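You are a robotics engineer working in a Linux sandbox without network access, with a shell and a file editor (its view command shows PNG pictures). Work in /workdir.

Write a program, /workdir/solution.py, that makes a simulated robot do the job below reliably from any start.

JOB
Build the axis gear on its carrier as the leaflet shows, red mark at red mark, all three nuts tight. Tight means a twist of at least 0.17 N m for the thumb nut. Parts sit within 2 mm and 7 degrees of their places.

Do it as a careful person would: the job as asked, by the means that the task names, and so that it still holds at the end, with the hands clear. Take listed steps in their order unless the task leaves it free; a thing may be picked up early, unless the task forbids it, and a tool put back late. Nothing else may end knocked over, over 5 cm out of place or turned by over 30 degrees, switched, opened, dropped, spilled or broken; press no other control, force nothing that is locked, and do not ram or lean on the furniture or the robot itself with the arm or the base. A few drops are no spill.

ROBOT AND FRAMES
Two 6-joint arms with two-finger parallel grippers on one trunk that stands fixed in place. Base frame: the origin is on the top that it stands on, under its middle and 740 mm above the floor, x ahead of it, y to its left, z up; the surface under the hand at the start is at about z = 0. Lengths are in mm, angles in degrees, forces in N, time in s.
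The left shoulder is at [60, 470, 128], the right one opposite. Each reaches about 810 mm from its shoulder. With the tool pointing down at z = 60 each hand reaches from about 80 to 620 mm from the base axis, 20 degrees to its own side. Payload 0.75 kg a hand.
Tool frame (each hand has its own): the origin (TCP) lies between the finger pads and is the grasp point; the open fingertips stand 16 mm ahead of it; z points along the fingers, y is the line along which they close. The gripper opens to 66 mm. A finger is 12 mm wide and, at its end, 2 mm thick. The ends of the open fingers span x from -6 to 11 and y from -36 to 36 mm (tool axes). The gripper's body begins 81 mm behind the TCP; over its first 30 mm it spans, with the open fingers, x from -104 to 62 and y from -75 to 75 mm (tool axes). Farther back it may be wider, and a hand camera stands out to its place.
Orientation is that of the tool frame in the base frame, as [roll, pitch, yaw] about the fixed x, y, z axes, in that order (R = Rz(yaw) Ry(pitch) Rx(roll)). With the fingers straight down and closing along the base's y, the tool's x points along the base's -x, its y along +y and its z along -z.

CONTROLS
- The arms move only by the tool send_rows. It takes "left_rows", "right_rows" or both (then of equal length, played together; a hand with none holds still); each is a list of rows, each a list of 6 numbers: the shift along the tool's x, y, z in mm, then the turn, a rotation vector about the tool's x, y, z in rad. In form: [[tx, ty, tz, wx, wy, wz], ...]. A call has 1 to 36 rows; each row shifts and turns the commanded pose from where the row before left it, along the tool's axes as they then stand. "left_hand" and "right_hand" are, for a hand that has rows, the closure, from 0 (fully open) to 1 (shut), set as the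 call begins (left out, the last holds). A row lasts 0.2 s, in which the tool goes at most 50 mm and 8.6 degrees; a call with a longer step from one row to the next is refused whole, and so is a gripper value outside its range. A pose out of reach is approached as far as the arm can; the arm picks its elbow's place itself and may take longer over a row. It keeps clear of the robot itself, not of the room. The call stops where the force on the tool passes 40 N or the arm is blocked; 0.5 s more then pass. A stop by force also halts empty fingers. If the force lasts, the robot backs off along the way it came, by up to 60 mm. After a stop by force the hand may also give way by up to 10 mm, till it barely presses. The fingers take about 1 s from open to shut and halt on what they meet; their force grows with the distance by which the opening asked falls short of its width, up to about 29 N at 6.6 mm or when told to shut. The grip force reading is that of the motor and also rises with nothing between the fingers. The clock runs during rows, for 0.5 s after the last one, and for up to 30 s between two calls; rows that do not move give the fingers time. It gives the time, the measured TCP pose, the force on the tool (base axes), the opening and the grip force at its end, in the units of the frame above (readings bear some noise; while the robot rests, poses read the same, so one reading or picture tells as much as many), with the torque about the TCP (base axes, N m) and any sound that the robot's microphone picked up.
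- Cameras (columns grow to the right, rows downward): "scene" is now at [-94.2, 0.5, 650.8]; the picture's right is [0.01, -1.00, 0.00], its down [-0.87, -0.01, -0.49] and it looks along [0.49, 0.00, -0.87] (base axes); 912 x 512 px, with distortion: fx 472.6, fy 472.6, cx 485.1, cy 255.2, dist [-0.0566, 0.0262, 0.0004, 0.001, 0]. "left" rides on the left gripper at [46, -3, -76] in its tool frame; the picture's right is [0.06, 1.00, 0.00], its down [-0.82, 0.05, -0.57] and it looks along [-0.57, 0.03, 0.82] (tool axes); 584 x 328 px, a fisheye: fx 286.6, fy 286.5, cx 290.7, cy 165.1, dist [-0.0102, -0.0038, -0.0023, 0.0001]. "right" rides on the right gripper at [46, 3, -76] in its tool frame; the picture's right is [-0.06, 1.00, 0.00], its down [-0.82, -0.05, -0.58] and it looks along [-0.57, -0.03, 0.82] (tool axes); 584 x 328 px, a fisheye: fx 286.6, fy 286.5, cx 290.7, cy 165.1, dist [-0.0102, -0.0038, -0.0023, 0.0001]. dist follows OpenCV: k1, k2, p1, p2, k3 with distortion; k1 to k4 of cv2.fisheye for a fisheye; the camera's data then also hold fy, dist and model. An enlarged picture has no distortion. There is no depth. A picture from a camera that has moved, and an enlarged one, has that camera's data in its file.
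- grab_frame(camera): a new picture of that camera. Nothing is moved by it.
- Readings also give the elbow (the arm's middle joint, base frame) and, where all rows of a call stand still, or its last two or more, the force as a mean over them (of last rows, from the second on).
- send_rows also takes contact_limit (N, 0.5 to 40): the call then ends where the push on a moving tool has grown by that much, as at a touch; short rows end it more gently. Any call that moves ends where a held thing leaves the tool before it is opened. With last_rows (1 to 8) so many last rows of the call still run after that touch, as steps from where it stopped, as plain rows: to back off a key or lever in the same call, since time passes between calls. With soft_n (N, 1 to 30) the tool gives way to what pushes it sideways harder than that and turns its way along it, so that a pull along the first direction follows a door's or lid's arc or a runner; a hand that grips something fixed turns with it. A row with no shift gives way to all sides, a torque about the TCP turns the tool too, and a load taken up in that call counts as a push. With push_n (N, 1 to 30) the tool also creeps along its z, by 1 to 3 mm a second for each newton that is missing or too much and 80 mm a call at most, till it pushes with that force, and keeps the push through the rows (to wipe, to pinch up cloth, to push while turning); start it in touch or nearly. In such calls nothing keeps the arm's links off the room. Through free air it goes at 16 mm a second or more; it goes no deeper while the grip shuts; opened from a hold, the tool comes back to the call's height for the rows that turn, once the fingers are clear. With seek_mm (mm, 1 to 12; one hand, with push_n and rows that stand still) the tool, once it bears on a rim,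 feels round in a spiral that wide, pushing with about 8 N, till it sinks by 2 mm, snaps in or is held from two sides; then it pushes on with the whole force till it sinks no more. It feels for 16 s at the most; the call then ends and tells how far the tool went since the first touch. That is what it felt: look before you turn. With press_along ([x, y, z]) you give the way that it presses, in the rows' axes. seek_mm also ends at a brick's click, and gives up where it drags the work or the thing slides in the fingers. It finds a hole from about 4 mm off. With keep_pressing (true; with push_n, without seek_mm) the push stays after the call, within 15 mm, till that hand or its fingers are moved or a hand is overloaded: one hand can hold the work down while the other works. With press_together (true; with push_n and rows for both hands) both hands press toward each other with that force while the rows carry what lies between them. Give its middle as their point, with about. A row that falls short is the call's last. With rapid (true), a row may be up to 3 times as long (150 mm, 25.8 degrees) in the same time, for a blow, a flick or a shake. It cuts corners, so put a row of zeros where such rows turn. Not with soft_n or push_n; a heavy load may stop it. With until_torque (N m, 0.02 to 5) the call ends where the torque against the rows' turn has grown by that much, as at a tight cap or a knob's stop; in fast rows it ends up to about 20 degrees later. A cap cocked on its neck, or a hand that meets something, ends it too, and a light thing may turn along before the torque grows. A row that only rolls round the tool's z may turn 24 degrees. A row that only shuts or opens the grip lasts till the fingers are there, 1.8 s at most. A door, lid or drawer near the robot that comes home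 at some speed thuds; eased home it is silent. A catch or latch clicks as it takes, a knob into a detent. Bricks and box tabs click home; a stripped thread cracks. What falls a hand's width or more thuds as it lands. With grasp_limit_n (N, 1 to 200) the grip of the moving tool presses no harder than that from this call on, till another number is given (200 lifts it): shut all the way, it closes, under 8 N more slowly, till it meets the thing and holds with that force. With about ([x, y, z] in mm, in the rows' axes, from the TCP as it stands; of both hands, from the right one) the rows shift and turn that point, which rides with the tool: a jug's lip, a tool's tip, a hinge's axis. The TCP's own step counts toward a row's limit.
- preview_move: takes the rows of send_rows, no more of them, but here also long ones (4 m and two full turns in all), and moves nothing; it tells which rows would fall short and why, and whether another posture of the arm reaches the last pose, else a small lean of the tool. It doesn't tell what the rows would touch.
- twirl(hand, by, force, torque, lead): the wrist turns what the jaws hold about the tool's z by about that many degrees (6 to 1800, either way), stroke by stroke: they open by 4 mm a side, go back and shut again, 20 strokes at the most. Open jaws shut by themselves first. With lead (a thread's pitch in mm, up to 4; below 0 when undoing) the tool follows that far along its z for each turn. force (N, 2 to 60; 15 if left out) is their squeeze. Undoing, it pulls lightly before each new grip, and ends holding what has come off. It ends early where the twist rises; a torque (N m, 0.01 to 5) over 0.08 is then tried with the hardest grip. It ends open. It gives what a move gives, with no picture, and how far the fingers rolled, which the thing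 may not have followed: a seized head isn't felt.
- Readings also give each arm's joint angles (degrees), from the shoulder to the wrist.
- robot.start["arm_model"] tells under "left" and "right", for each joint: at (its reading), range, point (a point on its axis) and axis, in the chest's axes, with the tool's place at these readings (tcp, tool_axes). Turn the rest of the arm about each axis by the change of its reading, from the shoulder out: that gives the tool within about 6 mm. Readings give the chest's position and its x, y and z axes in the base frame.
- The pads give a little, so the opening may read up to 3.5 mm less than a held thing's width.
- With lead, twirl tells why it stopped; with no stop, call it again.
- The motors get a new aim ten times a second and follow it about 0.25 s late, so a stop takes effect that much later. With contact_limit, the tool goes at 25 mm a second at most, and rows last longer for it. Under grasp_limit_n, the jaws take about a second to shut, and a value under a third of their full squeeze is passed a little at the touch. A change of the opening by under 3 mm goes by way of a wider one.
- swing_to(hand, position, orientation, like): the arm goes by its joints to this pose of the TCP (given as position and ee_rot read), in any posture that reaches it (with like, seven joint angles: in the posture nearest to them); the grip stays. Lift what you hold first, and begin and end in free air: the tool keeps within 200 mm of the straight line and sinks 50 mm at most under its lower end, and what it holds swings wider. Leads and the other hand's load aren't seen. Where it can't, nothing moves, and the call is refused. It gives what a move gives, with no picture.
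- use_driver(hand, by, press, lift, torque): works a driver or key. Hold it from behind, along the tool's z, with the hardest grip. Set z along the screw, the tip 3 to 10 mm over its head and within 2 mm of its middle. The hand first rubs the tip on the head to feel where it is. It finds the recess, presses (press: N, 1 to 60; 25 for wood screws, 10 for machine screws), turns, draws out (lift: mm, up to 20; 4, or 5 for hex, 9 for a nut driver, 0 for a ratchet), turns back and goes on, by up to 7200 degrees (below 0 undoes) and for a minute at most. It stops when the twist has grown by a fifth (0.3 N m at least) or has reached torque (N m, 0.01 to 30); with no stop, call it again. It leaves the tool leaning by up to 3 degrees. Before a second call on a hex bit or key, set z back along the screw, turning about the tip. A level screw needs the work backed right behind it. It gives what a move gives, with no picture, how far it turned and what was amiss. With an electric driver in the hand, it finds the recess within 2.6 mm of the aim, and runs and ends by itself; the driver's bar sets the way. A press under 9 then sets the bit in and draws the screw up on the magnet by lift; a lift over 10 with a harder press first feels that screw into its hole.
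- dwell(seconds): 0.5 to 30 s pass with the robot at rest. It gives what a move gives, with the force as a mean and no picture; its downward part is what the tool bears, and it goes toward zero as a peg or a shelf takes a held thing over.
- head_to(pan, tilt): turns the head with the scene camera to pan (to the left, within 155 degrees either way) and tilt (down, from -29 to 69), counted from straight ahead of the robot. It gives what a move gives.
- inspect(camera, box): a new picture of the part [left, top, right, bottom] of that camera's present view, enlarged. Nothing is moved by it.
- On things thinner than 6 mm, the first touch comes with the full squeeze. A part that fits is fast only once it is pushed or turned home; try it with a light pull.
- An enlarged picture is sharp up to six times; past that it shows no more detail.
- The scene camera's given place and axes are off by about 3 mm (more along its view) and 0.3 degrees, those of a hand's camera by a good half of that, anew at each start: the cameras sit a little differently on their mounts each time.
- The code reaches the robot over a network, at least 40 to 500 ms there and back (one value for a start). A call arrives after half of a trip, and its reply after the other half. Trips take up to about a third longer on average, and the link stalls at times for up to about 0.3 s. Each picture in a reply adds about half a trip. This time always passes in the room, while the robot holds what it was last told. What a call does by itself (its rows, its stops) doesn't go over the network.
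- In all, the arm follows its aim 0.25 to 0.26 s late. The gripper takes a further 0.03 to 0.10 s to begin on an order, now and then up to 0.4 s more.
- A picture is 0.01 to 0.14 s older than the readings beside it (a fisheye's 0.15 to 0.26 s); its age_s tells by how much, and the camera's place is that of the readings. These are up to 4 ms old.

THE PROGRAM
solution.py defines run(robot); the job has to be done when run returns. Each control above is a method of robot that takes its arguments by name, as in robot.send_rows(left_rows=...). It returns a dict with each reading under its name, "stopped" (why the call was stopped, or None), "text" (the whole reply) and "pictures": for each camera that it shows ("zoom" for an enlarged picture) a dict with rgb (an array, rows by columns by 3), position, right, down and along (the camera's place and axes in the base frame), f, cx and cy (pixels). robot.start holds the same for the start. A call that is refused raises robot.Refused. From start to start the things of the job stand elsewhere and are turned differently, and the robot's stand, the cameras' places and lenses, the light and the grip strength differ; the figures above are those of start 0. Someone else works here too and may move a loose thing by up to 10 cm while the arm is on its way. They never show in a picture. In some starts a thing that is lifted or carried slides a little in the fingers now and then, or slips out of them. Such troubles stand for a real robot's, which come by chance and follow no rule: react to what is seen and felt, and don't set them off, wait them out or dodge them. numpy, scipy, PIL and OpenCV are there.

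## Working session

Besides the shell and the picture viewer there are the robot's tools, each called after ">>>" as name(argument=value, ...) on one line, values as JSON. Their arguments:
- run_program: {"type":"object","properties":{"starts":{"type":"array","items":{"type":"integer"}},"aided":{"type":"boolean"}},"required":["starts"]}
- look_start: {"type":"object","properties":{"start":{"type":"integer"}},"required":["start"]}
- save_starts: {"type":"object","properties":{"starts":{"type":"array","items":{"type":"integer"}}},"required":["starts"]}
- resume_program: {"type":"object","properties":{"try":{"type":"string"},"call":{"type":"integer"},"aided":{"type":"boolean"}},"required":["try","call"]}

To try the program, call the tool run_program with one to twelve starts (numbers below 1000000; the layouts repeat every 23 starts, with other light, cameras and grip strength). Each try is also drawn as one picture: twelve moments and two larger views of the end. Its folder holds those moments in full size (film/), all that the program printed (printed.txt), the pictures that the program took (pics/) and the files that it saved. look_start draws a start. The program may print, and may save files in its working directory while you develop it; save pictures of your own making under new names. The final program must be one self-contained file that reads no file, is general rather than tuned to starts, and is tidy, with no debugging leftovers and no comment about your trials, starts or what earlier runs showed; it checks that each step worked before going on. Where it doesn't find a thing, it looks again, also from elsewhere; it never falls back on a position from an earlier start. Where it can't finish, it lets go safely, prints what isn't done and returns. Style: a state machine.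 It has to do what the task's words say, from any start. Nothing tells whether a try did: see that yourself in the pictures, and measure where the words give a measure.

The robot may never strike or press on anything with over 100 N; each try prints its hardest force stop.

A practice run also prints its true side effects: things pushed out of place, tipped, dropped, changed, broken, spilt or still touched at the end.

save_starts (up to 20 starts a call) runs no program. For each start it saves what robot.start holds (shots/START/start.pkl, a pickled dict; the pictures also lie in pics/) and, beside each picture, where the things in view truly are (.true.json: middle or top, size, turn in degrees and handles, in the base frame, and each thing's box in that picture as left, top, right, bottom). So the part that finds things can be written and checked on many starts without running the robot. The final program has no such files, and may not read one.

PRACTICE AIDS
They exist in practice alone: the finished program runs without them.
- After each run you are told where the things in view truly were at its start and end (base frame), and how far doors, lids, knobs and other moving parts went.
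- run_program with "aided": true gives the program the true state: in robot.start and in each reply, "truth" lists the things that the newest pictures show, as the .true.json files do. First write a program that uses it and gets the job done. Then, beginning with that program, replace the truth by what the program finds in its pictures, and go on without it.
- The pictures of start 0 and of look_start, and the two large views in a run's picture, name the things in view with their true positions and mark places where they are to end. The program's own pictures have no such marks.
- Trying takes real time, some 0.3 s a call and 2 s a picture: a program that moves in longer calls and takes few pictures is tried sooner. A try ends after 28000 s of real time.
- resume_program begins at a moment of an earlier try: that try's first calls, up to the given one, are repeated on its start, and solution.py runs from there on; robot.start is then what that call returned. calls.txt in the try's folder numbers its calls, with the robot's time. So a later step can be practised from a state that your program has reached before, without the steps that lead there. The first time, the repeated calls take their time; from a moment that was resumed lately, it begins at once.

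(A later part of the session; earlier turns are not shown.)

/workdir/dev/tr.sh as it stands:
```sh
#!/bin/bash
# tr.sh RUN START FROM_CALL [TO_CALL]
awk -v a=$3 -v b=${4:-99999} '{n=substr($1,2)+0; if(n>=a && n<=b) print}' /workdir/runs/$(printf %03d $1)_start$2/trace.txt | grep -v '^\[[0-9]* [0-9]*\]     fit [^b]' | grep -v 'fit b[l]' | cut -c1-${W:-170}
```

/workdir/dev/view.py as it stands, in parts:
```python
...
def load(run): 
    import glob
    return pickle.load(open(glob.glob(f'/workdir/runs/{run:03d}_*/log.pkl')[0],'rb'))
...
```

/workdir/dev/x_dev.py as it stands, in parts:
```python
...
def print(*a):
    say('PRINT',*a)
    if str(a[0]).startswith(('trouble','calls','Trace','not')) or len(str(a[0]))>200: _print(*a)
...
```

```bash
cd /workdir/dev; cat > t51.py <<'E'
import pickle,glob,sys,numpy as np
np.set_printoptions(suppress=True,linewidth=220,precision=2)
for f in sorted(glob.glob('/workdir/runs/%03d_start*/rec.pkl'%int(sys.argv[1]))):
    print(f.split('/')[3])
    for r in sorted(pickle.load(open(f,'rb')),key=lambda r:r[0]):
        R=r[2]; print(' ',r[0][:3],'g%.0f'%(r[3] if len(r)>3 else 0),'%-22s'%' '.join('%.2f'%t for t in r[1]),'|',' '.join('%3.0f'%(-100*t) for t in R[:,1]),'| walk %.1f'%np.hypot(*R[:,4:6].T).max(),'w %.1f'%R[:,2].min())
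E
python t51.py 26; for s in 111 129 144 120; do echo -- $s; grep -B7 'EXP' ../runs/026_start$s/trace.txt | cut -c1-170; done
```

```text
026_start111
  P0 g20                        |   8  23  23  22  19  15  17  17  13  14  18  16  11  10  11  11   9  13 | walk 2.4 w 20.6
  P3 g18 0.15 0.12              |   6  15  11   6  13  26  24  28  25  25  30  30  24  23  20  22  24  14 | walk 5.5 w 20.2
  nat g0 0.27                   |  14  28  27  26  37  29  29  24  21  22  22  19  21  16  17  20  18  14 | walk 4.4 w 20.4
026_start120
026_start125
  P0 g22                        |   5  19  19  26  26  19  23  19  15  13  12  12  11  10   9  10  11  11 | walk 2.6 w 20.8
  P0 g22                        |   9  22  24  22  26  27  21  20  18  16  12  16   9  12  10  13  15  12 | walk 0.8 w 20.7
  P0 g21                        |  11  24  20  21  32  26  20  20  21  14  13  12  11  12  15  13   8  11 | walk 4.7 w 20.8
  P1 g21 0.18 0.15 0.16         |   8  22  24  28  28  31  25  25  24  28  19  19  21  16  13  14  17  10 | walk 1.8 w 20.5
  P1 g22 0.14 0.22              |   4  24  22  26  31  24  24  18  17  14  12  13  15  10  10  16  16  13 | walk 5.0 w 20.8
  P1 g22 0.17 0.18 0.14         |   6  15  13  18  24  23  19  19  21  27  30  25  14  24  28  28  32  17 | walk 5.1 w 20.4
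  P2 g22 0.22 0.20 0.18 0.17    |   6  20  22  31  30  32  23  31  29  27  25  23  15  17  18  13  12  10 | walk 2.5 w 20.7
  P2 g22 0.19 0.15 0.22 0.16    |   9  22  22  29  34  29  29  23  26  27  25  19  19  13  14  16  12   7 | walk 3.3 w 20.8
  P2 g23 0.17 0.15 0.17 0.17    |  14  21  25  26  33  27  21  22  20  14  14  17  13  12  16  12  11  14 | walk 2.6 w 20.6
  P3 g22 0.02 0.15              |  12  18  26  29  31  27  25  26  31  31  25  25  17  19  20  11  12  14 | walk 4.1 w 20.5
  P3 g22 0.18 0.15              |  13  18  23  30  30  24  20  24  17  16  20  17  14  12  13  10  12  11 | walk 4.7 w 20.6
  P3 g22 0.15 0.17              |  10  11  11  21  17  16  18  20  18  30  25  23  21  26  26  31  30  13 | walk 5.2 w 20.2
  nat g0 0.21                   |   4  12  10  21  24  20  20  14  21  25  28  28  18  18  30  18  23  23 | walk 12.0 w 15.0
026_start128
  P0 g20                        |   8  19  17  15  16  14  16  13  11  14  10  12  11  16  16   9  10  14 | walk 1.6 w 20.8
  P0 g20                        |   6  21  18  15  18  14  11  14  16   9  13  12  18  12  14  11   9  10 | walk 1.8 w 20.7
  P0 g20                        |   7  17  18  17  12  11   9  14  18  14  10   9  13  11  10  14  13  15 | walk 1.8 w 20.3
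  P1 g19 0.12 0.15 0.17         |   8  24  24  23  15  19  14  12  14  20  12  12  15  12   8  13  15  14 | walk 4.6 w 20.5
  P1 g19 0.15 0.13 0.15         |  15  24  26  18  15  18  14  11  13  10  10  12  11  14  11  10  11  15 | walk 2.8 w 20.6
  P1 g19 0.10 0.14 0.13         |   9  29  23  22  14  16  16  12  15  11   8  10  15  11  13   9  10   9 | walk 2.8 w 20.6
  P2 g19 0.13 0.13 0.15 0.13    |  13  25  22  20  16  19  15  14  14   8  14  13  17   9  15  11   8  13 | walk 1.6 w 20.4
  P2 g19 0.14 0.15 0.13 0.15    |   6  27  22  17  18  13  13  13  10  12  13   8  15  10  12  12  15  10 | walk 1.9 w 20.5
  P2 g19 0.12 0.13 0.13 0.14    |   5  30  28  21  19  13  11  11  18  15  11  13   8  10  11  17  10  10 | walk 1.9 w 20.4
  P3 g17 0.21 0.12              |   9  27  15  17  19  16  14  15   8   9  11  14  13  11  12  12  11  12 | walk 1.5 w 20.3
  P3 g19 0.12 0.15              |   9  26  22  21  16  19  14  12  13  12  17  12  11  13  16  13  13  14 | walk 1.5 w 20.5
  P3 g19 0.12 0.07              |   4  31  25  22  16  21  15  14  18  13  12  10  11  10  14  14   8   9 | walk 1.8 w 20.5
  nat g0 0.27                   |   8  31  29  23  22  15  13  14  12  15  13  13  15  14  10  11  11  12 | walk 1.7 w 20.5
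026_start129
  P1 g19 0.17 0.18 0.15         |   7  28  23  16  14  15  12  12  11  12  11  10  12   9  11  12  10  12 | walk 1.6 w 20.8
  P2 g19 0.21 0.16 0.11 0.18    |   9  24  25  22  20  11  17   9  10   9   9  11  11  15   8  11  10  10 | walk 1.6 w 20.5
  nat g0 0.28                   |   1   9  25  20  17  17  26  33  33  26  12  24  35  33  38  31  28  16 | walk 4.9 w 20.4
026_start142
  P0 g20                        |  11  29  13  21  13  14  18  15  10  16  11   9  12  13  10  14  14  17 | walk 1.8 w 20.4
  P0 g20                        |   5  25  22  26  18  16  15  16  14  11  18  10  10  10   9  12  13  17 | walk 1.4 w 20.9
  P0 g19                        |  15  28  23  20  19  21  15  16  17  16  14  16  15  18  15  15  15  16 | walk 2.0 w 20.6
  P1 g18 0.19 0.16 0.16         |   9  28  21  17  20  16  14  15  14  17  12   8  12  11   7  16  16  11 | walk 2.8 w 20.6
  P1 g18 0.10 0.18 0.11         |  10  27  28  22  20  18  14  13  19  17  11  18  13  11  16  13  16   6 | walk 1.6 w 21.0
  P1 g18 0.16 0.12 0.15         |   5   9   2  10  18  25  21  15  21  28  25  15  30  39  24  27  29  -7 | walk 10.9 w 0.0
  P2 g19 0.18 0.17 0.18 0.18    |  12  30  25  20  20  18  15  13  10  13  11  13  14  15  12   7  12  12 | walk 2.5 w 20.7
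  P2 g19 0.15 0.17 0.19 0.14    |  12  28  25  23  18  17  14  17  12  15  15  11  12  11  11  11   8   8 | walk 3.0 w 20.5
  P2 g19 0.17 0.14 0.19 0.13    |   9  31  23  24  17  19  15  13  16  13  12   8  14  12  10  16   9  12 | walk 1.9 w 20.6
  P3 g19 0.11 0.17              |  16  25  26  20  15  16  16  16  14  14  13  16  12  13  20  16  12  11 | walk 1.1 w 20.5
  P3 g17 0.11 0.03              |   9  28  20  24  18  17  17  13  16  16  11  11  12  12  14  10  13  13 | walk 1.7 w 20.9
  P3 g18 0.14 0.09              |   6  30  25  22  22  15  15   9  13  13  13  11  10  15  14   9  14  13 | walk 2.0 w 21.0
  nat g0 0.20                   |   9  26  25  28  34  28  34  20  21  17  15  14  15  12  12  12  11  12 | walk 2.3 w 20.5
026_start144
  P0 g21                        |   9  30  20  21  18  17  13  12  12  14  14  13  11  10  14  12   7  12 | walk 2.9 w 20.7
  P0 g20                        |   4  25  18  18  15  14   9  12  12  14  13  11  12   8  10  10  11  10 | walk 1.0 w 20.6
  P0 g20                        |   7  21  18  12  13  10  14  11  12   9   8  12   9  10   9  13  11   8 | walk 1.0 w 20.7
  P1 g18 0.17 0.18 0.22         |   9  25  17  21  16  16  18  12  10  11   7  10  15  12  15  10  11  10 | walk 2.9 w 20.6
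  P1 g19 0.19 0.18 0.22         |  12  22  21  21  14  13  14  14  12  14  10  12  11  11  11  11  15   7 | walk 1.5 w 21.1
  P2 g19 0.17 0.20 0.18 0.20    |   9  29  22  19  17  17  18  15  11  11  16  10  12   9  11  11   8   6 | walk 1.9 w 20.7
  P2 g18 0.18 0.19 0.21 0.19    |   8  27  26  20  17  15  15  15  14  13  11   9  15  11   9  12   8   9 | walk 2.3 w 20.6
  P3 g15 0.18 0.07              |   4  34  25  22  19  18  15  15  14  14  11  15  14  14  11  11   7  10 | walk 2.7 w 21.1
  P3 g18 0.19 0.08              |   8  34  29  17  19  16  13   9  13  12  12  14  16  14   8  12  10   9 | walk 3.4 w 20.7
  nat g0 0.21                   |   6  29  34  36  33  31  22  25  21  18  11  12  15  13   7  14   9  12 | walk 2.1 w 20.4
-- 111
[272 541]   miss [-0.67  2.06  0.51] dq [-0.04 -0.47  0.68 -0.06 -0.21  1.32] F [-0.3  1.8 -3.6]
[273 542]     turn pos [339.77  76.39 107.97] d [0.63 3.1  1.39] q6 96.4/95.0 w 21.0 Fz -0.2 Tz 0.19
[274 546]   miss [-2.9  -2.43  9.24] dq [ 0.43 -1.05 -0.07  0.04  0.06 -0.1 ] F [ 0.7 -1.4  1.8]
[275 549]   miss [-2.3  -2.64  9.65] dq [ 0.38 -0.93 -0.34  0.04  0.25 -0.02] F [ 1.1 -2.6  1.9]
[276 552]   miss [-2.3  -2.71 10.05] dq [ 0.38 -0.92 -0.44  0.06  0.34 -0.37] F [-0.5 -1.4  1.8]
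[277 555]   miss [-1.5  -2.73 10.25] dq [ 0.35 -0.85 -0.59 -0.04  0.4  -0.18] F [-0.2 -1.   2.6]
[278 556]   grip 0 -> 0.1 25.0
[279 557] EXP the thumb nut is not between the fingers
-- 129
[281 495]   miss [-0.45  0.12 -1.67] dq [ 0.09  0.05  0.25 -0.09 -0.3   0.25] F [4.3 8.1 0.5]
[282 498]     turn pos [319.7  -73.79 106.37] d [-8.05  3.78 -0.45] q6 -96.2/-95.0 w 18.6 Fz -3.1 Tz 0.12
[283 501]   miss [ 2.88 -1.74  8.2 ] dq [-0.45 -0.96 -0.05  0.1   0.08 -0.37] F [1.4 1.  2.5]
[284 504]   miss [ 3.27 -1.84  9.11] dq [-0.44 -0.96 -0.22 -0.03  0.26 -0.2 ] F [0.5 0.6 1.1]
[285 507]   miss [ 3.46 -2.06  8.42] dq [-0.44 -0.93 -0.13 -0.11  0.16  0.05] F [2.3 0.9 2.7]
[286 510]   miss [ 3.34 -1.75  7.91] dq [-0.47 -0.85 -0.17  0.05  0.15  0.12] F [2.  2.4 1.7]
[287 511]   grip 0 -> 0.0 26.2
[288 512] EXP the thumb nut is not between the fingers
-- 144
[486 714]   miss [-0.72  0.92  1.87] dq [ 0.07 -0.23  0.01  0.13 -0.07 -1.45] F [3.2 5.7 0.5]
[487 715]     turn pos [328.25 -73.81 108.99] d [-3.04  0.9   2.04] q6 -116.8/-115.0 w 21.1 Fz 0.2 Tz 0.28
[488 718]   miss [ 4.59 -2.16  9.62] dq [-0.57 -0.83 -0.54 -0.07  0.53 -0.02] F [-0.1  0.2  1.5]
[489 721]   miss [ 4.4  -1.75  6.93] dq [-0.58 -0.62 -0.34  0.06  0.2  -0.19] F [1.7 3.3 1.8]
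[490 724]   miss [ 4.12 -1.55  7.23] dq [-0.47 -0.61 -0.42 -0.11  0.3  -0.11] F [1.6 3.1 1.6]
[491 726]   miss [ 4.69 -1.04 10.03] dq [-0.55 -0.63 -0.94  0.03  0.77 -0.17] F [1.  0.1 2.5]
[492 727]   grip 0 -> 0.1 25.9
[493 728] EXP the thumb nut is not between the fingers
-- 120
[188 388]   miss [ 1.42  3.3  -1.01] dq [-0.23 -0.19  0.52 -0.21  0.03  1.23] F [-0.2  4.3 -1.9]
[189 390]     turn pos [343.42  27.83 106.47] d [ 3.35  4.67 -0.  ] q6 116.2/115.0 w 20.5 Fz 0.3 Tz 0.27
[190 393]   miss [-3.26 -2.48  9.61] dq [ 0.41 -0.84 -0.34  0.08  0.33 -0.06] F [ 0.9 -3.   1.2]
[191 396]   miss [-3.07 -1.57  7.39] dq [ 0.4  -0.82  0.04 -0.08  0.1  -0.31] F [ 1.9 -3.9  0.9]
[192 399]   miss [-2.86 -2.14  5.61] dq [ 0.34 -0.56 -0.08  0.12  0.05 -0.49] F [ 4.1 -5.6  1.6]
[193 402]   miss [-2.14 -2.41  8.6 ] dq [ 0.36 -0.51 -0.75 -0.06  0.59  0.22] F [ 1.7 -3.3  1.7]
[194 403]   grip 0 -> 20.7 22.0
[210 420] EXP the thumb nut is not between the fingers
```

```bash
cd /workdir/dev; W=200 ./tr.sh 26 100 95 135 | grep -E '==|trouble|FOUND' | head -24; cat t22.py; cat t34.py
```

```text
[96 141] == insert sleeve
[103 155] == release sleeve
[105 157] == check sleeve
[107 158] == choose cover
[107 158] == approach cover left lean 0 cost 1.9  cover [127.59 -76.12   0.  ]
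[111 165] PRINT trouble: the cover is not where it was
[111 165] == recover cover
[112 166] == survey cover
[127 171]   FOUND blue disc 224 384 0 s0.95 | red disc 503 389 0 s0.91 | cover 70 -90 0 s0.87 | black cam 379 248 0 s0.85 | gold cam 398 -164 0 s0.84 | ring 202 177 0 s0.80 | thumb nut 357 -367 0 s0.7
[127 171] == calibrate cover
[127 171] == search cover
[127 171] == choose cover
[127 171] == approach cover left lean 0 cost 2.5  cover [ 69.74 -90.13   0.  ]
[127 171] PRINT trouble: no free way leads there
[127 171] == recover cover
[128 203] == survey cover
from dbg import *
import sys,time
class R:
    start=pickle.load(open('/workdir/shots/0/start.pkl','rb')); Refused=KeyError
def load_room(a):
    b,f,l,s=pickle.load(open(f'/tmp/room_{a}.pkl','rb')); room=Room(); mk=lambda L:[Thing(KN[n],T) for n,T in L]
    room.base=mk(b)[0]; room.fixtures=mk(f); room.loose=mk(l); room.strangers=s; return room
if __name__=='__main__':
  for a in sys.argv[1:]:
    job=Job(R()); job.room=room=load_room(a); print('start',a,'base',room.base.place)
    for arm in job.arms: arm.wall=620 if arm.side=='right' else 900; arm.aim=arm.solve(parking(arm))
    n=0
    while job.steps and n<40:
        n+=1; t=time.time()
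        try: job.choose()
        except Trouble as e: print('  TROUBLE',e); job.steps.pop(0); continue
        p=job.plan; t1=time.time()-t; arm=p.arm; msg=''
        try:
            g=job.grasp_pose(); rise=free_rise(g,hand_points(p.grip.opening),room.posts(),p.grip.depth+16); r1=route(arm,arm.pose_at(arm.aim),raised(g,rise),hand_points(p.grip.opening),room.posts())
            job.held=inv(p.grip.T); job.seen=room.base.T; arm.width=p.grip.width; arm.closure=1
            goal=p.goal@p.grip.T if p.rest else job.tool_for(ENTRY[job.kind]); rise2=free_rise(goal,job.outside(arm),room.posts(p.part),20)
            r2=route(arm,raised(g,12),raised(goal,rise2),job.outside(arm),room.posts(p.part)); arm.aim=arm.solve(r2[-1]); msg='rise %d %d'%(rise,rise2)
        except Trouble as e: msg='ROUTE '+str(e)
        job.held=None
        if p.rest or p.cost>12 or 'ROUTE' in msg or t1>3 or p.part.kind in FALLEN: print('  %-18s %s %-5s lean %3d cost %.1f t %.1f+%.1f'%(p.part.kind.name,p.part.place,arm.side,p.grip.lean,p.cost,t1,time.time()-t-t1),'-> %s %s'%(p.rest.kind.name,p.rest.place) if p.rest else '',msg)
        if p.rest: room.loose=[p.rest if x is p.part else x for x in room.loose]
        else: room.loose.remove(p.part); p.part.T=upright(p.goal); room.built.append(p.part); job.steps.pop(0)
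"""Monte Carlo: displaced / fallen parts, is there a pickup?  python t34.py mode rooms..."""
from t22 import *
import collections
mode=sys.argv[1]; rng=np.random.default_rng(1); tot=collections.Counter(); bad=collections.defaultdict(list)
HARD=np.array([[60,470,70,0],[60,-470,70,0],[0,0,52,0]])
for a in sys.argv[2:]:
    job=Job(R()); job.room=room=load_room(a)
    for arm in job.arms: arm.wall=620 if arm.side=='right' else 900
    while job.steps:
        kind=job.steps[0][0]; seat=job.seat()
        part=min((t for t in room.loose if t.kind is kind),key=lambda t:norm(t.place-seat[:3,3]))
        for n in range(3 if kind in (PIN,SLEEVE,NUT) else 6):
            k=kind; r=rng.uniform(45,100)
            if mode=='fall':
                k={PIN:LYING_PIN,SLEEVE:LYING_SLEEVE,NUT:[INVERTED_NUT,LYING_NUT][n%2]}.get(kind,kind); r=rng.uniform(0,50)
            for _ in range(30):
                P=part.place*[1,1,0]+heading(rng.uniform(0,360))*r; new=Thing(k,frame(P,yaw=rng.uniform(0,360)))
                others=np.vstack([HARD,room.strangers[room.strangers[:,3]>12]]+[t.posts[t.posts[:,3]<60+100*(t.kind is not LEAFLET)] for t in room.things if t is not part])
                q=new.posts; gap=(norm(q[:,None,:2]-others[:,:2])-q[:,2:3]-others[:,2]).min()
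                if gap>(1 if mode=='fall' else 6) and P[0]>0 and -560<P[1] and min(norm(P-s) for s in SHOULDERS.values())<660: break
            else: continue
            with room.moved(part,new):
                ok=bool(pickups(room,job.arms,new)) if len(sys.argv[1])<5 else 0
            tot[k.name]+=1
            if not ok: bad[k.name].append('%s:%.0f,%.0f(g%.0f)'%(a,*P[:2],gap))
        room.loose.remove(part); part.T=seat; room.built.append(part); job.steps.pop(0)
for k in tot: print(k,'%d/%d'%(len(bad[k]),tot[k]),' '.join(bad[k]))
```

```bash
cd /workdir; ls; ls dev | head -100; wc -l src/*
```

```text
dev
pics
runs
shots
solution.py
src
start0
__pycache__
build.py
bundle.py
ckl.py
core.py
dbg.py
kin.py
lib.py
m0.py
mk.py
probe.py
room0.pkl
room1.pkl
room10.pkl
room11.pkl
room2.pkl
room3.pkl
room4.pkl
room5.pkl
room6.pkl
room7.pkl
room8.pkl
room9.pkl
sm.py
src_017
src_019
src_021
t1.py
t10.py
t11.py
t12.py
t13.py
t14.py
t15.py
t16.py
t17.py
t18.py
t19.py
t2.py
t20.py
t21.py
t22.py
t23.py
t3.py
t30.py
t31.py
t32.py
t33.py
t34.py
t35.py
t36.py
t4.py
t40.py
t41.py
t42.py
t43.py
t44.py
t45.py
t46.py
t47.py
t48.py
t49.py
t5.py
t50.py
t51.py
t6.py
t7.py
t8.py
t9.py
tmp.py
tr.sh
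view.py
x_dev.py
x_exp1.py
x_exp2.py
x_exp3.py
x_exp4.py
x_exp5.py
x_exp6.py
x_exp7.py
x_fr.py
x_log.py
x_parts.py
x_probe.py
x_survey.py
   79 src/a_geometry.py
  115 src/b_shapes.py
  185 src/c_parts.py
  199 src/d_pictures.py
  297 src/e_room.py
  281 src/f_arm.py
  237 src/g_plan.py
  486 src/h_job.py
 1879 total
```

```bash
cd /workdir; cat src/g_plan.py
```

```text
# ---------------------------------------------------------------- grips and ways

TIP = FINGER[0, 0]
PAD = np.array([4.5, 0, TIP - 5])
CRUISE = 64.0
BRUSHING = 40.0
PALM = np.vstack([level(grid(28, 73, 15) + [-2, 0], -69), level(grid(10, 22, 12) + [52, 0], -65),
                  level(grid(35, 45, 18) + [-69, 0], -81), level(resample(rectangle(90, 76) + [-15, 0], 20)[0], -105)]
                 + [level(circle(55, count=16), z) for z in (-150, -200, -240)])


@functools.lru_cache(None)
def hand_points(opening):
    """Points on the outside of the hand, in the tool frame."""
    sections = [finger_section(z, side, opening) for z in (TIP, 10, 4, -3, -10, -18, -27, -36, -46, -57) for side in (-1, 1)]
    return np.vstack([PALM] + sections + [level(resample(section[:, :2], 7, 4)[0], section[0, 2]) for section in sections])


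def clearance(points, posts, far=30.0):
    """The least distance of the points from the posts."""
    low, high = points.min(0) - far, points.max(0) + far
    posts = posts[((posts[:, :2] + posts[:, 2:3] > low[:2]) & (posts[:, :2] - posts[:, 2:3] < high[:2])).all(1)
                  & (posts[:, 3] > low[2])]
    points = points[points[:, 2] < posts[:, 3].max(initial=-far) + far]
    beside = norm(points[:, None, :2] - posts[:, :2]) - posts[:, 2]
    above = points[:, 2:] - posts[:, 3]
    return np.where((beside > 0) & (above > 0), np.hypot(beside, above), np.maximum(beside, above)).min(initial=far)


class Grip:
    """A way to hold a part: the tool's pose T in the part's frame, with the fingertips depth below its top.

    Where the fingers would be in the way at the seat, the part is let go that much early.
    """

    def __init__(self, kind, width, opening, depth, point=MIDDLE, yaw=0, lean=0, pad=4.5, early=0, weakness=0):
        self.width, self.opening, self.lean, self.depth = width, opening, lean, depth
        self.early, self.weakness = early, weakness
        T = tool_pose(MIDDLE, yaw, lean)
        tips = carry(T, finger_section(TIP, 1, 0))[:, 2].min()
        self.T = frame(np.r_[(point - carry(T, [pad, 0, TIP - depth / 2]))[:2], kind.height - depth - tips], T[:3, :3])


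def rod_grips(kind, width, depth, along):
    """Grips for a lying rod: steep ones that can stand it up, and others that only move it."""
    return ([Grip(kind, width, width + 13, depth, heading(0) * along, 180 * (lean > 0), lean) for lean in STEEP_LEANS]
            + [Grip(kind, width, width + 8, depth - 2, heading(0) * x, yaw, lean)
               for x in {0, along * 1.8} for yaw in (0, 180) for lean in LEANS[:7]]
            + [Grip(kind, kind.part.height, kind.part.height + 10, depth - 1, MIDDLE, yaw, lean)
               for yaw in (90, 270) for lean in LEANS[:7]])


LEANS = (0, -10, 10, -20, 20, -30, 30, -40, 40)
STEEP_LEANS = (-25, -33, -41, 42, 50)
GRIPS = {
    RING: [Grip(RING, 26.1, 36, 19, heading(a) * 54.4, a + side, lean, early=10)
           for a in range(5, 360, 10) for side in (-90, 90) for lean in LEANS[:3]]
    + [Grip(RING, 5, 14, 10, heading(a) * 65, a + side, lean, weakness=30)
       for a in range(0, 360, 30) for side in (-90, 90) for lean in LEANS[:5]],
    SLEEVE: [Grip(SLEEVE, 13.9, 25, 14, lean=lean, pad=4) for lean in LEANS],
    PIN: [Grip(PIN, 11.9, 23, 15, lean=lean, pad=4) for lean in LEANS],
    COVER: [Grip(COVER, 22, 34, 12, yaw=yaw, lean=lean) for yaw in range(0, 120, 20) for lean in LEANS],
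    NUT: [Grip(NUT, 21.8, 33, 10, lean=lean, pad=4) for lean in LEANS],
    **{cam: [Grip(cam, 25.6, 37, 7.5, yaw=yaw, lean=lean) for yaw in range(0, 360, 30) for lean in LEANS]
       for cam in (GOLD_CAM, BLACK_CAM)},
    **{disc: [Grip(disc, 31, 42, 7.5, heading(0) * 14, yaw, lean) for yaw in (0, 180) for lean in LEANS[:7]]
       for disc in (BLUE_DISC, RED_DISC)},
    LYING_SLEEVE: rod_grips(LYING_SLEEVE, 13.9, 12, 6),
    LYING_PIN: rod_grips(LYING_PIN, 11.9, 10.5, 9),
    LYING_NUT: rod_grips(LYING_NUT, 21.8, 18, 8),
    SLANTING_NUT: rod_grips(SLANTING_NUT, 21.8, 19, 7.5),
    INVERTED_NUT: [Grip(INVERTED_NUT, 13.9, 30, 13, lean=lean) for lean in STEEP_LEANS + LEANS[:3]]}

# Heights over the base of a part's underside: where it first meets something, and where it is let go.
ENTRY = {RING: BOSS_Z + 1.3, GOLD_CAM: SHAFT_Z, BLACK_CAM: SHAFT_Z, BLUE_DISC: BOSS_Z + 10, RED_DISC: BOSS_Z + 20,
         SLEEVE: STUD_Z, PIN: BOSS_Z + 20, COVER: STUD_Z, NUT: STUD_Z}
LET_GO = {RING: SEAT_Z, GOLD_CAM: 59, BLACK_CAM: 59, BLUE_DISC: BOSS_Z, RED_DISC: BOSS_Z + 10,
          SLEEVE: BOSS_Z + 5, PIN: SEAT_Z + 6, COVER: COVER_Z, NUT: STUD_Z - 4}


def turns(kind):
    """The turns about its axis that leave a part the same."""
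    return [frame(yaw=a) for a in np.arange(0, 360, 360 if kind is RING else kind.period or 15)]


def awkwardness(arm, T, opening, posts, top, wanted):
    """What speaks against bringing the tool down to T from the height top: infinite if it cannot be done."""
    if abs(T[2, 1]) > 0.2 or T[2, 2] > -0.3:
        return np.inf
    q, above = arm.joints_for(T), arm.joints_for(raised(T, max(top - T[2, 3], 40)))
    if q is None or above is None or abs(q[5]) > 158:
        return np.inf
    room, palm = clearance(carry(T, hand_points(opening)), posts), carry(T, PALM)[:, 2].min() - 4
    if room < -3 or palm < 1:
        return np.inf
    cramp = 16 * max(0, 1 - min(room, palm) / wanted) ** 2 + BRUSHING * (room < 1)
    strikes = sum(norm(P[:2, 3] - T[:2, 3]) < 20 and norm(step_between(P, T)[3:]) < 22 for P in arm.mishaps)
    return cramp + 10 * strikes ** 2 + (max(0, 55 - above[2]) / 15) ** 2 + (q[3] / 25) ** 2 + (q[5] / 200) ** 2


class Plan:
    """One carry of a part: by which arm and grip, with which turn of it, and to which pose.

    A relay ends on the table, where the part is then the thing rest.
    """

    def __init__(self, arm, part, grip, taking, goal, cost, rest=None):
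        self.arm, self.part, self.grip, self.taking = arm, part, grip, taking
        self.goal, self.cost, self.rest = goal, cost, rest


def cheapest(plans):
    return min((plan for plan in plans if plan and plan.cost < np.inf), key=lambda plan: plan.cost, default=None)


def best_pose(arm, grip, poses, opening, posts, top, wanted):
    """The least awkward of the part's poses for that grip, with its cost."""
    return min(((awkwardness(arm, T @ grip.T, opening, posts, top, wanted), T) for T in poses), key=lambda option: option[0])


def pickups(room, arms, part):
    """Every arm and grip that can take the part, with the cost and the turn, the cheapest first."""
    posts, found = room.posts(part), []
    poses = [part.T @ turned for turned in turns(part.kind)]
    for arm in arms:
        for grip in GRIPS[part.kind]:
            cost, T = best_pose(arm, grip, poses, grip.opening, posts, part.place[2] + 70, 8)
            if cost < np.inf:
                found.append((cost + grip.weakness + (grip.lean / 20) ** 2, arm, grip, inv(part.T) @ T))
    return sorted(found, key=lambda way: way[0])


def plan_fitting(room, part, seat, ways):
    """The best carry of the part straight to its seat, or None."""
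    kind, posts, plans = part.kind, room.posts(part), []
    poses = [raised(seat, LET_GO[kind] - seat[2, 3]) @ turned for turned in turns(kind)]
    for cost, arm, grip, taking in ways:
        if not (kind is NUT and grip.lean):
            early = [raised(T, grip.early) for T in poses]
            more, T = best_pose(arm, grip, early, grip.width + 5, posts, 105 + grip.T[2, 3], 5)
            reach = norm(seat[:2, 3] - arm.shoulder[:2])
            more += (grip.lean / 15) ** 2 + (reach / 400) ** 2 + (kind is NUT) * (max(0, reach - 530) / 8) ** 2
            plans.append(Plan(arm, part, grip, taking, raised(T, seat[2, 3] - T[2, 3]), cost + more))
    return cheapest(plans)


def plan_relay(room, arms, part, seat, ways, state):
    """The best carry of the part to a free spot, where it rests in that state and the work can go on; or None."""
    kind, posts = part.kind, room.posts(part)
    fitter = min(arms, key=lambda arm: norm(seat[:3, 3] - arm.shoulder))
    places = level(grid(150, 330, 20) + [270, 0])
    free = np.array([(norm(posts[:, :2] - place[:2]) - posts[:, 2]).min() for place in places]) - state.radius
    rolls = turns(kind) if state is kind else turns(kind.part)
    plans = []
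    for cost, arm, grip, taking in ways[:6]:
        reach = np.array([norm(places - other.shoulder) for other in (arm, fitter)])
        strain = ((np.maximum(reach - 430, 0) / 60) ** 2 + (np.maximum(280 - reach, 0) / 12) ** 2).sum(0)
        merit = strain + (np.maximum(45 - free, 0) / 12) ** 2 + np.where(free < 12, np.inf, 0)
        for _ in range(8 if kind in FALLEN else 3):
            k = merit.argmin()
            outward = bearing(places[k] - arm.shoulder)
            for yaw in range(0, 360 if state is RING else int(state.period), 45) or [0]:
                rest = Thing(state, frame(places[k], yaw=outward + yaw))
                poses = [rest.T @ (turned if state is kind else state.pose @ turned @ inv(kind.pose)) for turned in rolls]
                more, T = best_pose(arm, grip, poses, grip.opening, posts, 70, 8)
                more += merit[k] + (state in FALLEN) * (wrap(yaw) / 40) ** 2
                plans.append(Plan(arm, part, grip, taking, T, cost + more, rest))
            merit[norm(places - places[k]) < 50] = np.inf
    done = []
    for plan in sorted((plan for plan in plans if plan.cost < np.inf), key=lambda plan: plan.cost)[:12]:
        with room.moved(part, plan.rest):
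            onward = plan_carry(room, arms, plan.rest, seat, detour=state is not kind)
        if onward:
            plan.cost += 4 + onward.cost
            done.append(plan)
        if len(done) == (1 if state in FALLEN else 3):
            break
    return cheapest(done)


def plan_carry(room, arms, part, seat, detour=True):
    """The best next carry of the part, or None. A detour only brings it to a handier place."""
    kind, ways = part.kind, pickups(room, arms, part)
    if kind in FALLEN:
        plan = plan_relay(room, arms, part, seat, [way for way in ways if way[2].lean in STEEP_LEANS], kind.righted)
    else:
        plan = plan_fitting(room, part, seat, ways)
    if detour and (plan is None or plan.cost > (45 if kind in FALLEN else 14)):
        return cheapest([plan, plan_relay(room, arms, part, seat, ways, kind)])
    return plan


def reachable_height(arm, T, height):
    """T raised to that height, or as near to it as the arm reaches."""
    for rise in np.arange(height - T[2, 3], 0, -10):
        if arm.joints_for(raised(T, rise)) is not None:
            return raised(T, rise)
    return T


def clear_of_pole(T):
    return frame(unit(T[:3, 3] * [1, 1, 0]) * max(0, 160 - norm(T[:2, 3]))) @ T


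def route(arm, start, goal, points, posts):
    """Poses that lead the hand, whose outside the points are, up, across and down to the goal."""
    if norm(goal[:2, 3] - start[:2, 3]) < 8 and norm(step_between(start, goal)[3:]) < 8:
        return [goal]
    best = (2.0, None)
    hub = tool_pose([290, -170 * arm.sign, 0], 50 * arm.sign)
    floors = [max(T[2, 3], T[2, 3] + CRUISE - carry(T, points)[:, 2].min()) for T in (start, goal)]
    rises = sorted(((a, b) for a in (0, 25, 50, 90, 140) for b in (0, 25, 50, 90, 140)), key=sum)
    for vias in ([], [hub]):
        for rise in rises:
            first, last = (reachable_height(arm, T, floor + more) for T, floor, more in zip((start, goal), floors, rise))
            poses = [first, clear_of_pole(first), *(raised(T, max(floors) + max(rise)) for T in vias), clear_of_pole(last), last]
            corners = [arm.joints_for(T) for T in poses]
            if any(q is None for q in corners):
                continue
            room = 14.0
            for q in (q for a, b in zip(corners, corners[1:]) for q in arm.line(a, b, 25.0)):
                room = min(room, clearance(carry(arm.pose_at(q), points), posts, 14.0) * arm.allows(q))
                if room < best[0] + 1:
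                    break
            else:
                best = room, poses + [goal]
                if room >= 13:
                    return best[1]
    if best[1] is None:
        raise Trouble('no free way leads there')
    return best[1]


def free_rise(T, points, posts, least):
    """How far above T the hand is free to sway."""
    low = posts[posts[:, 3] < 150]
    return next(rise for rise in np.arange(least, least + 300, 4) if clearance(carry(raised(T, rise), points), low, 9.0) > 8)
```

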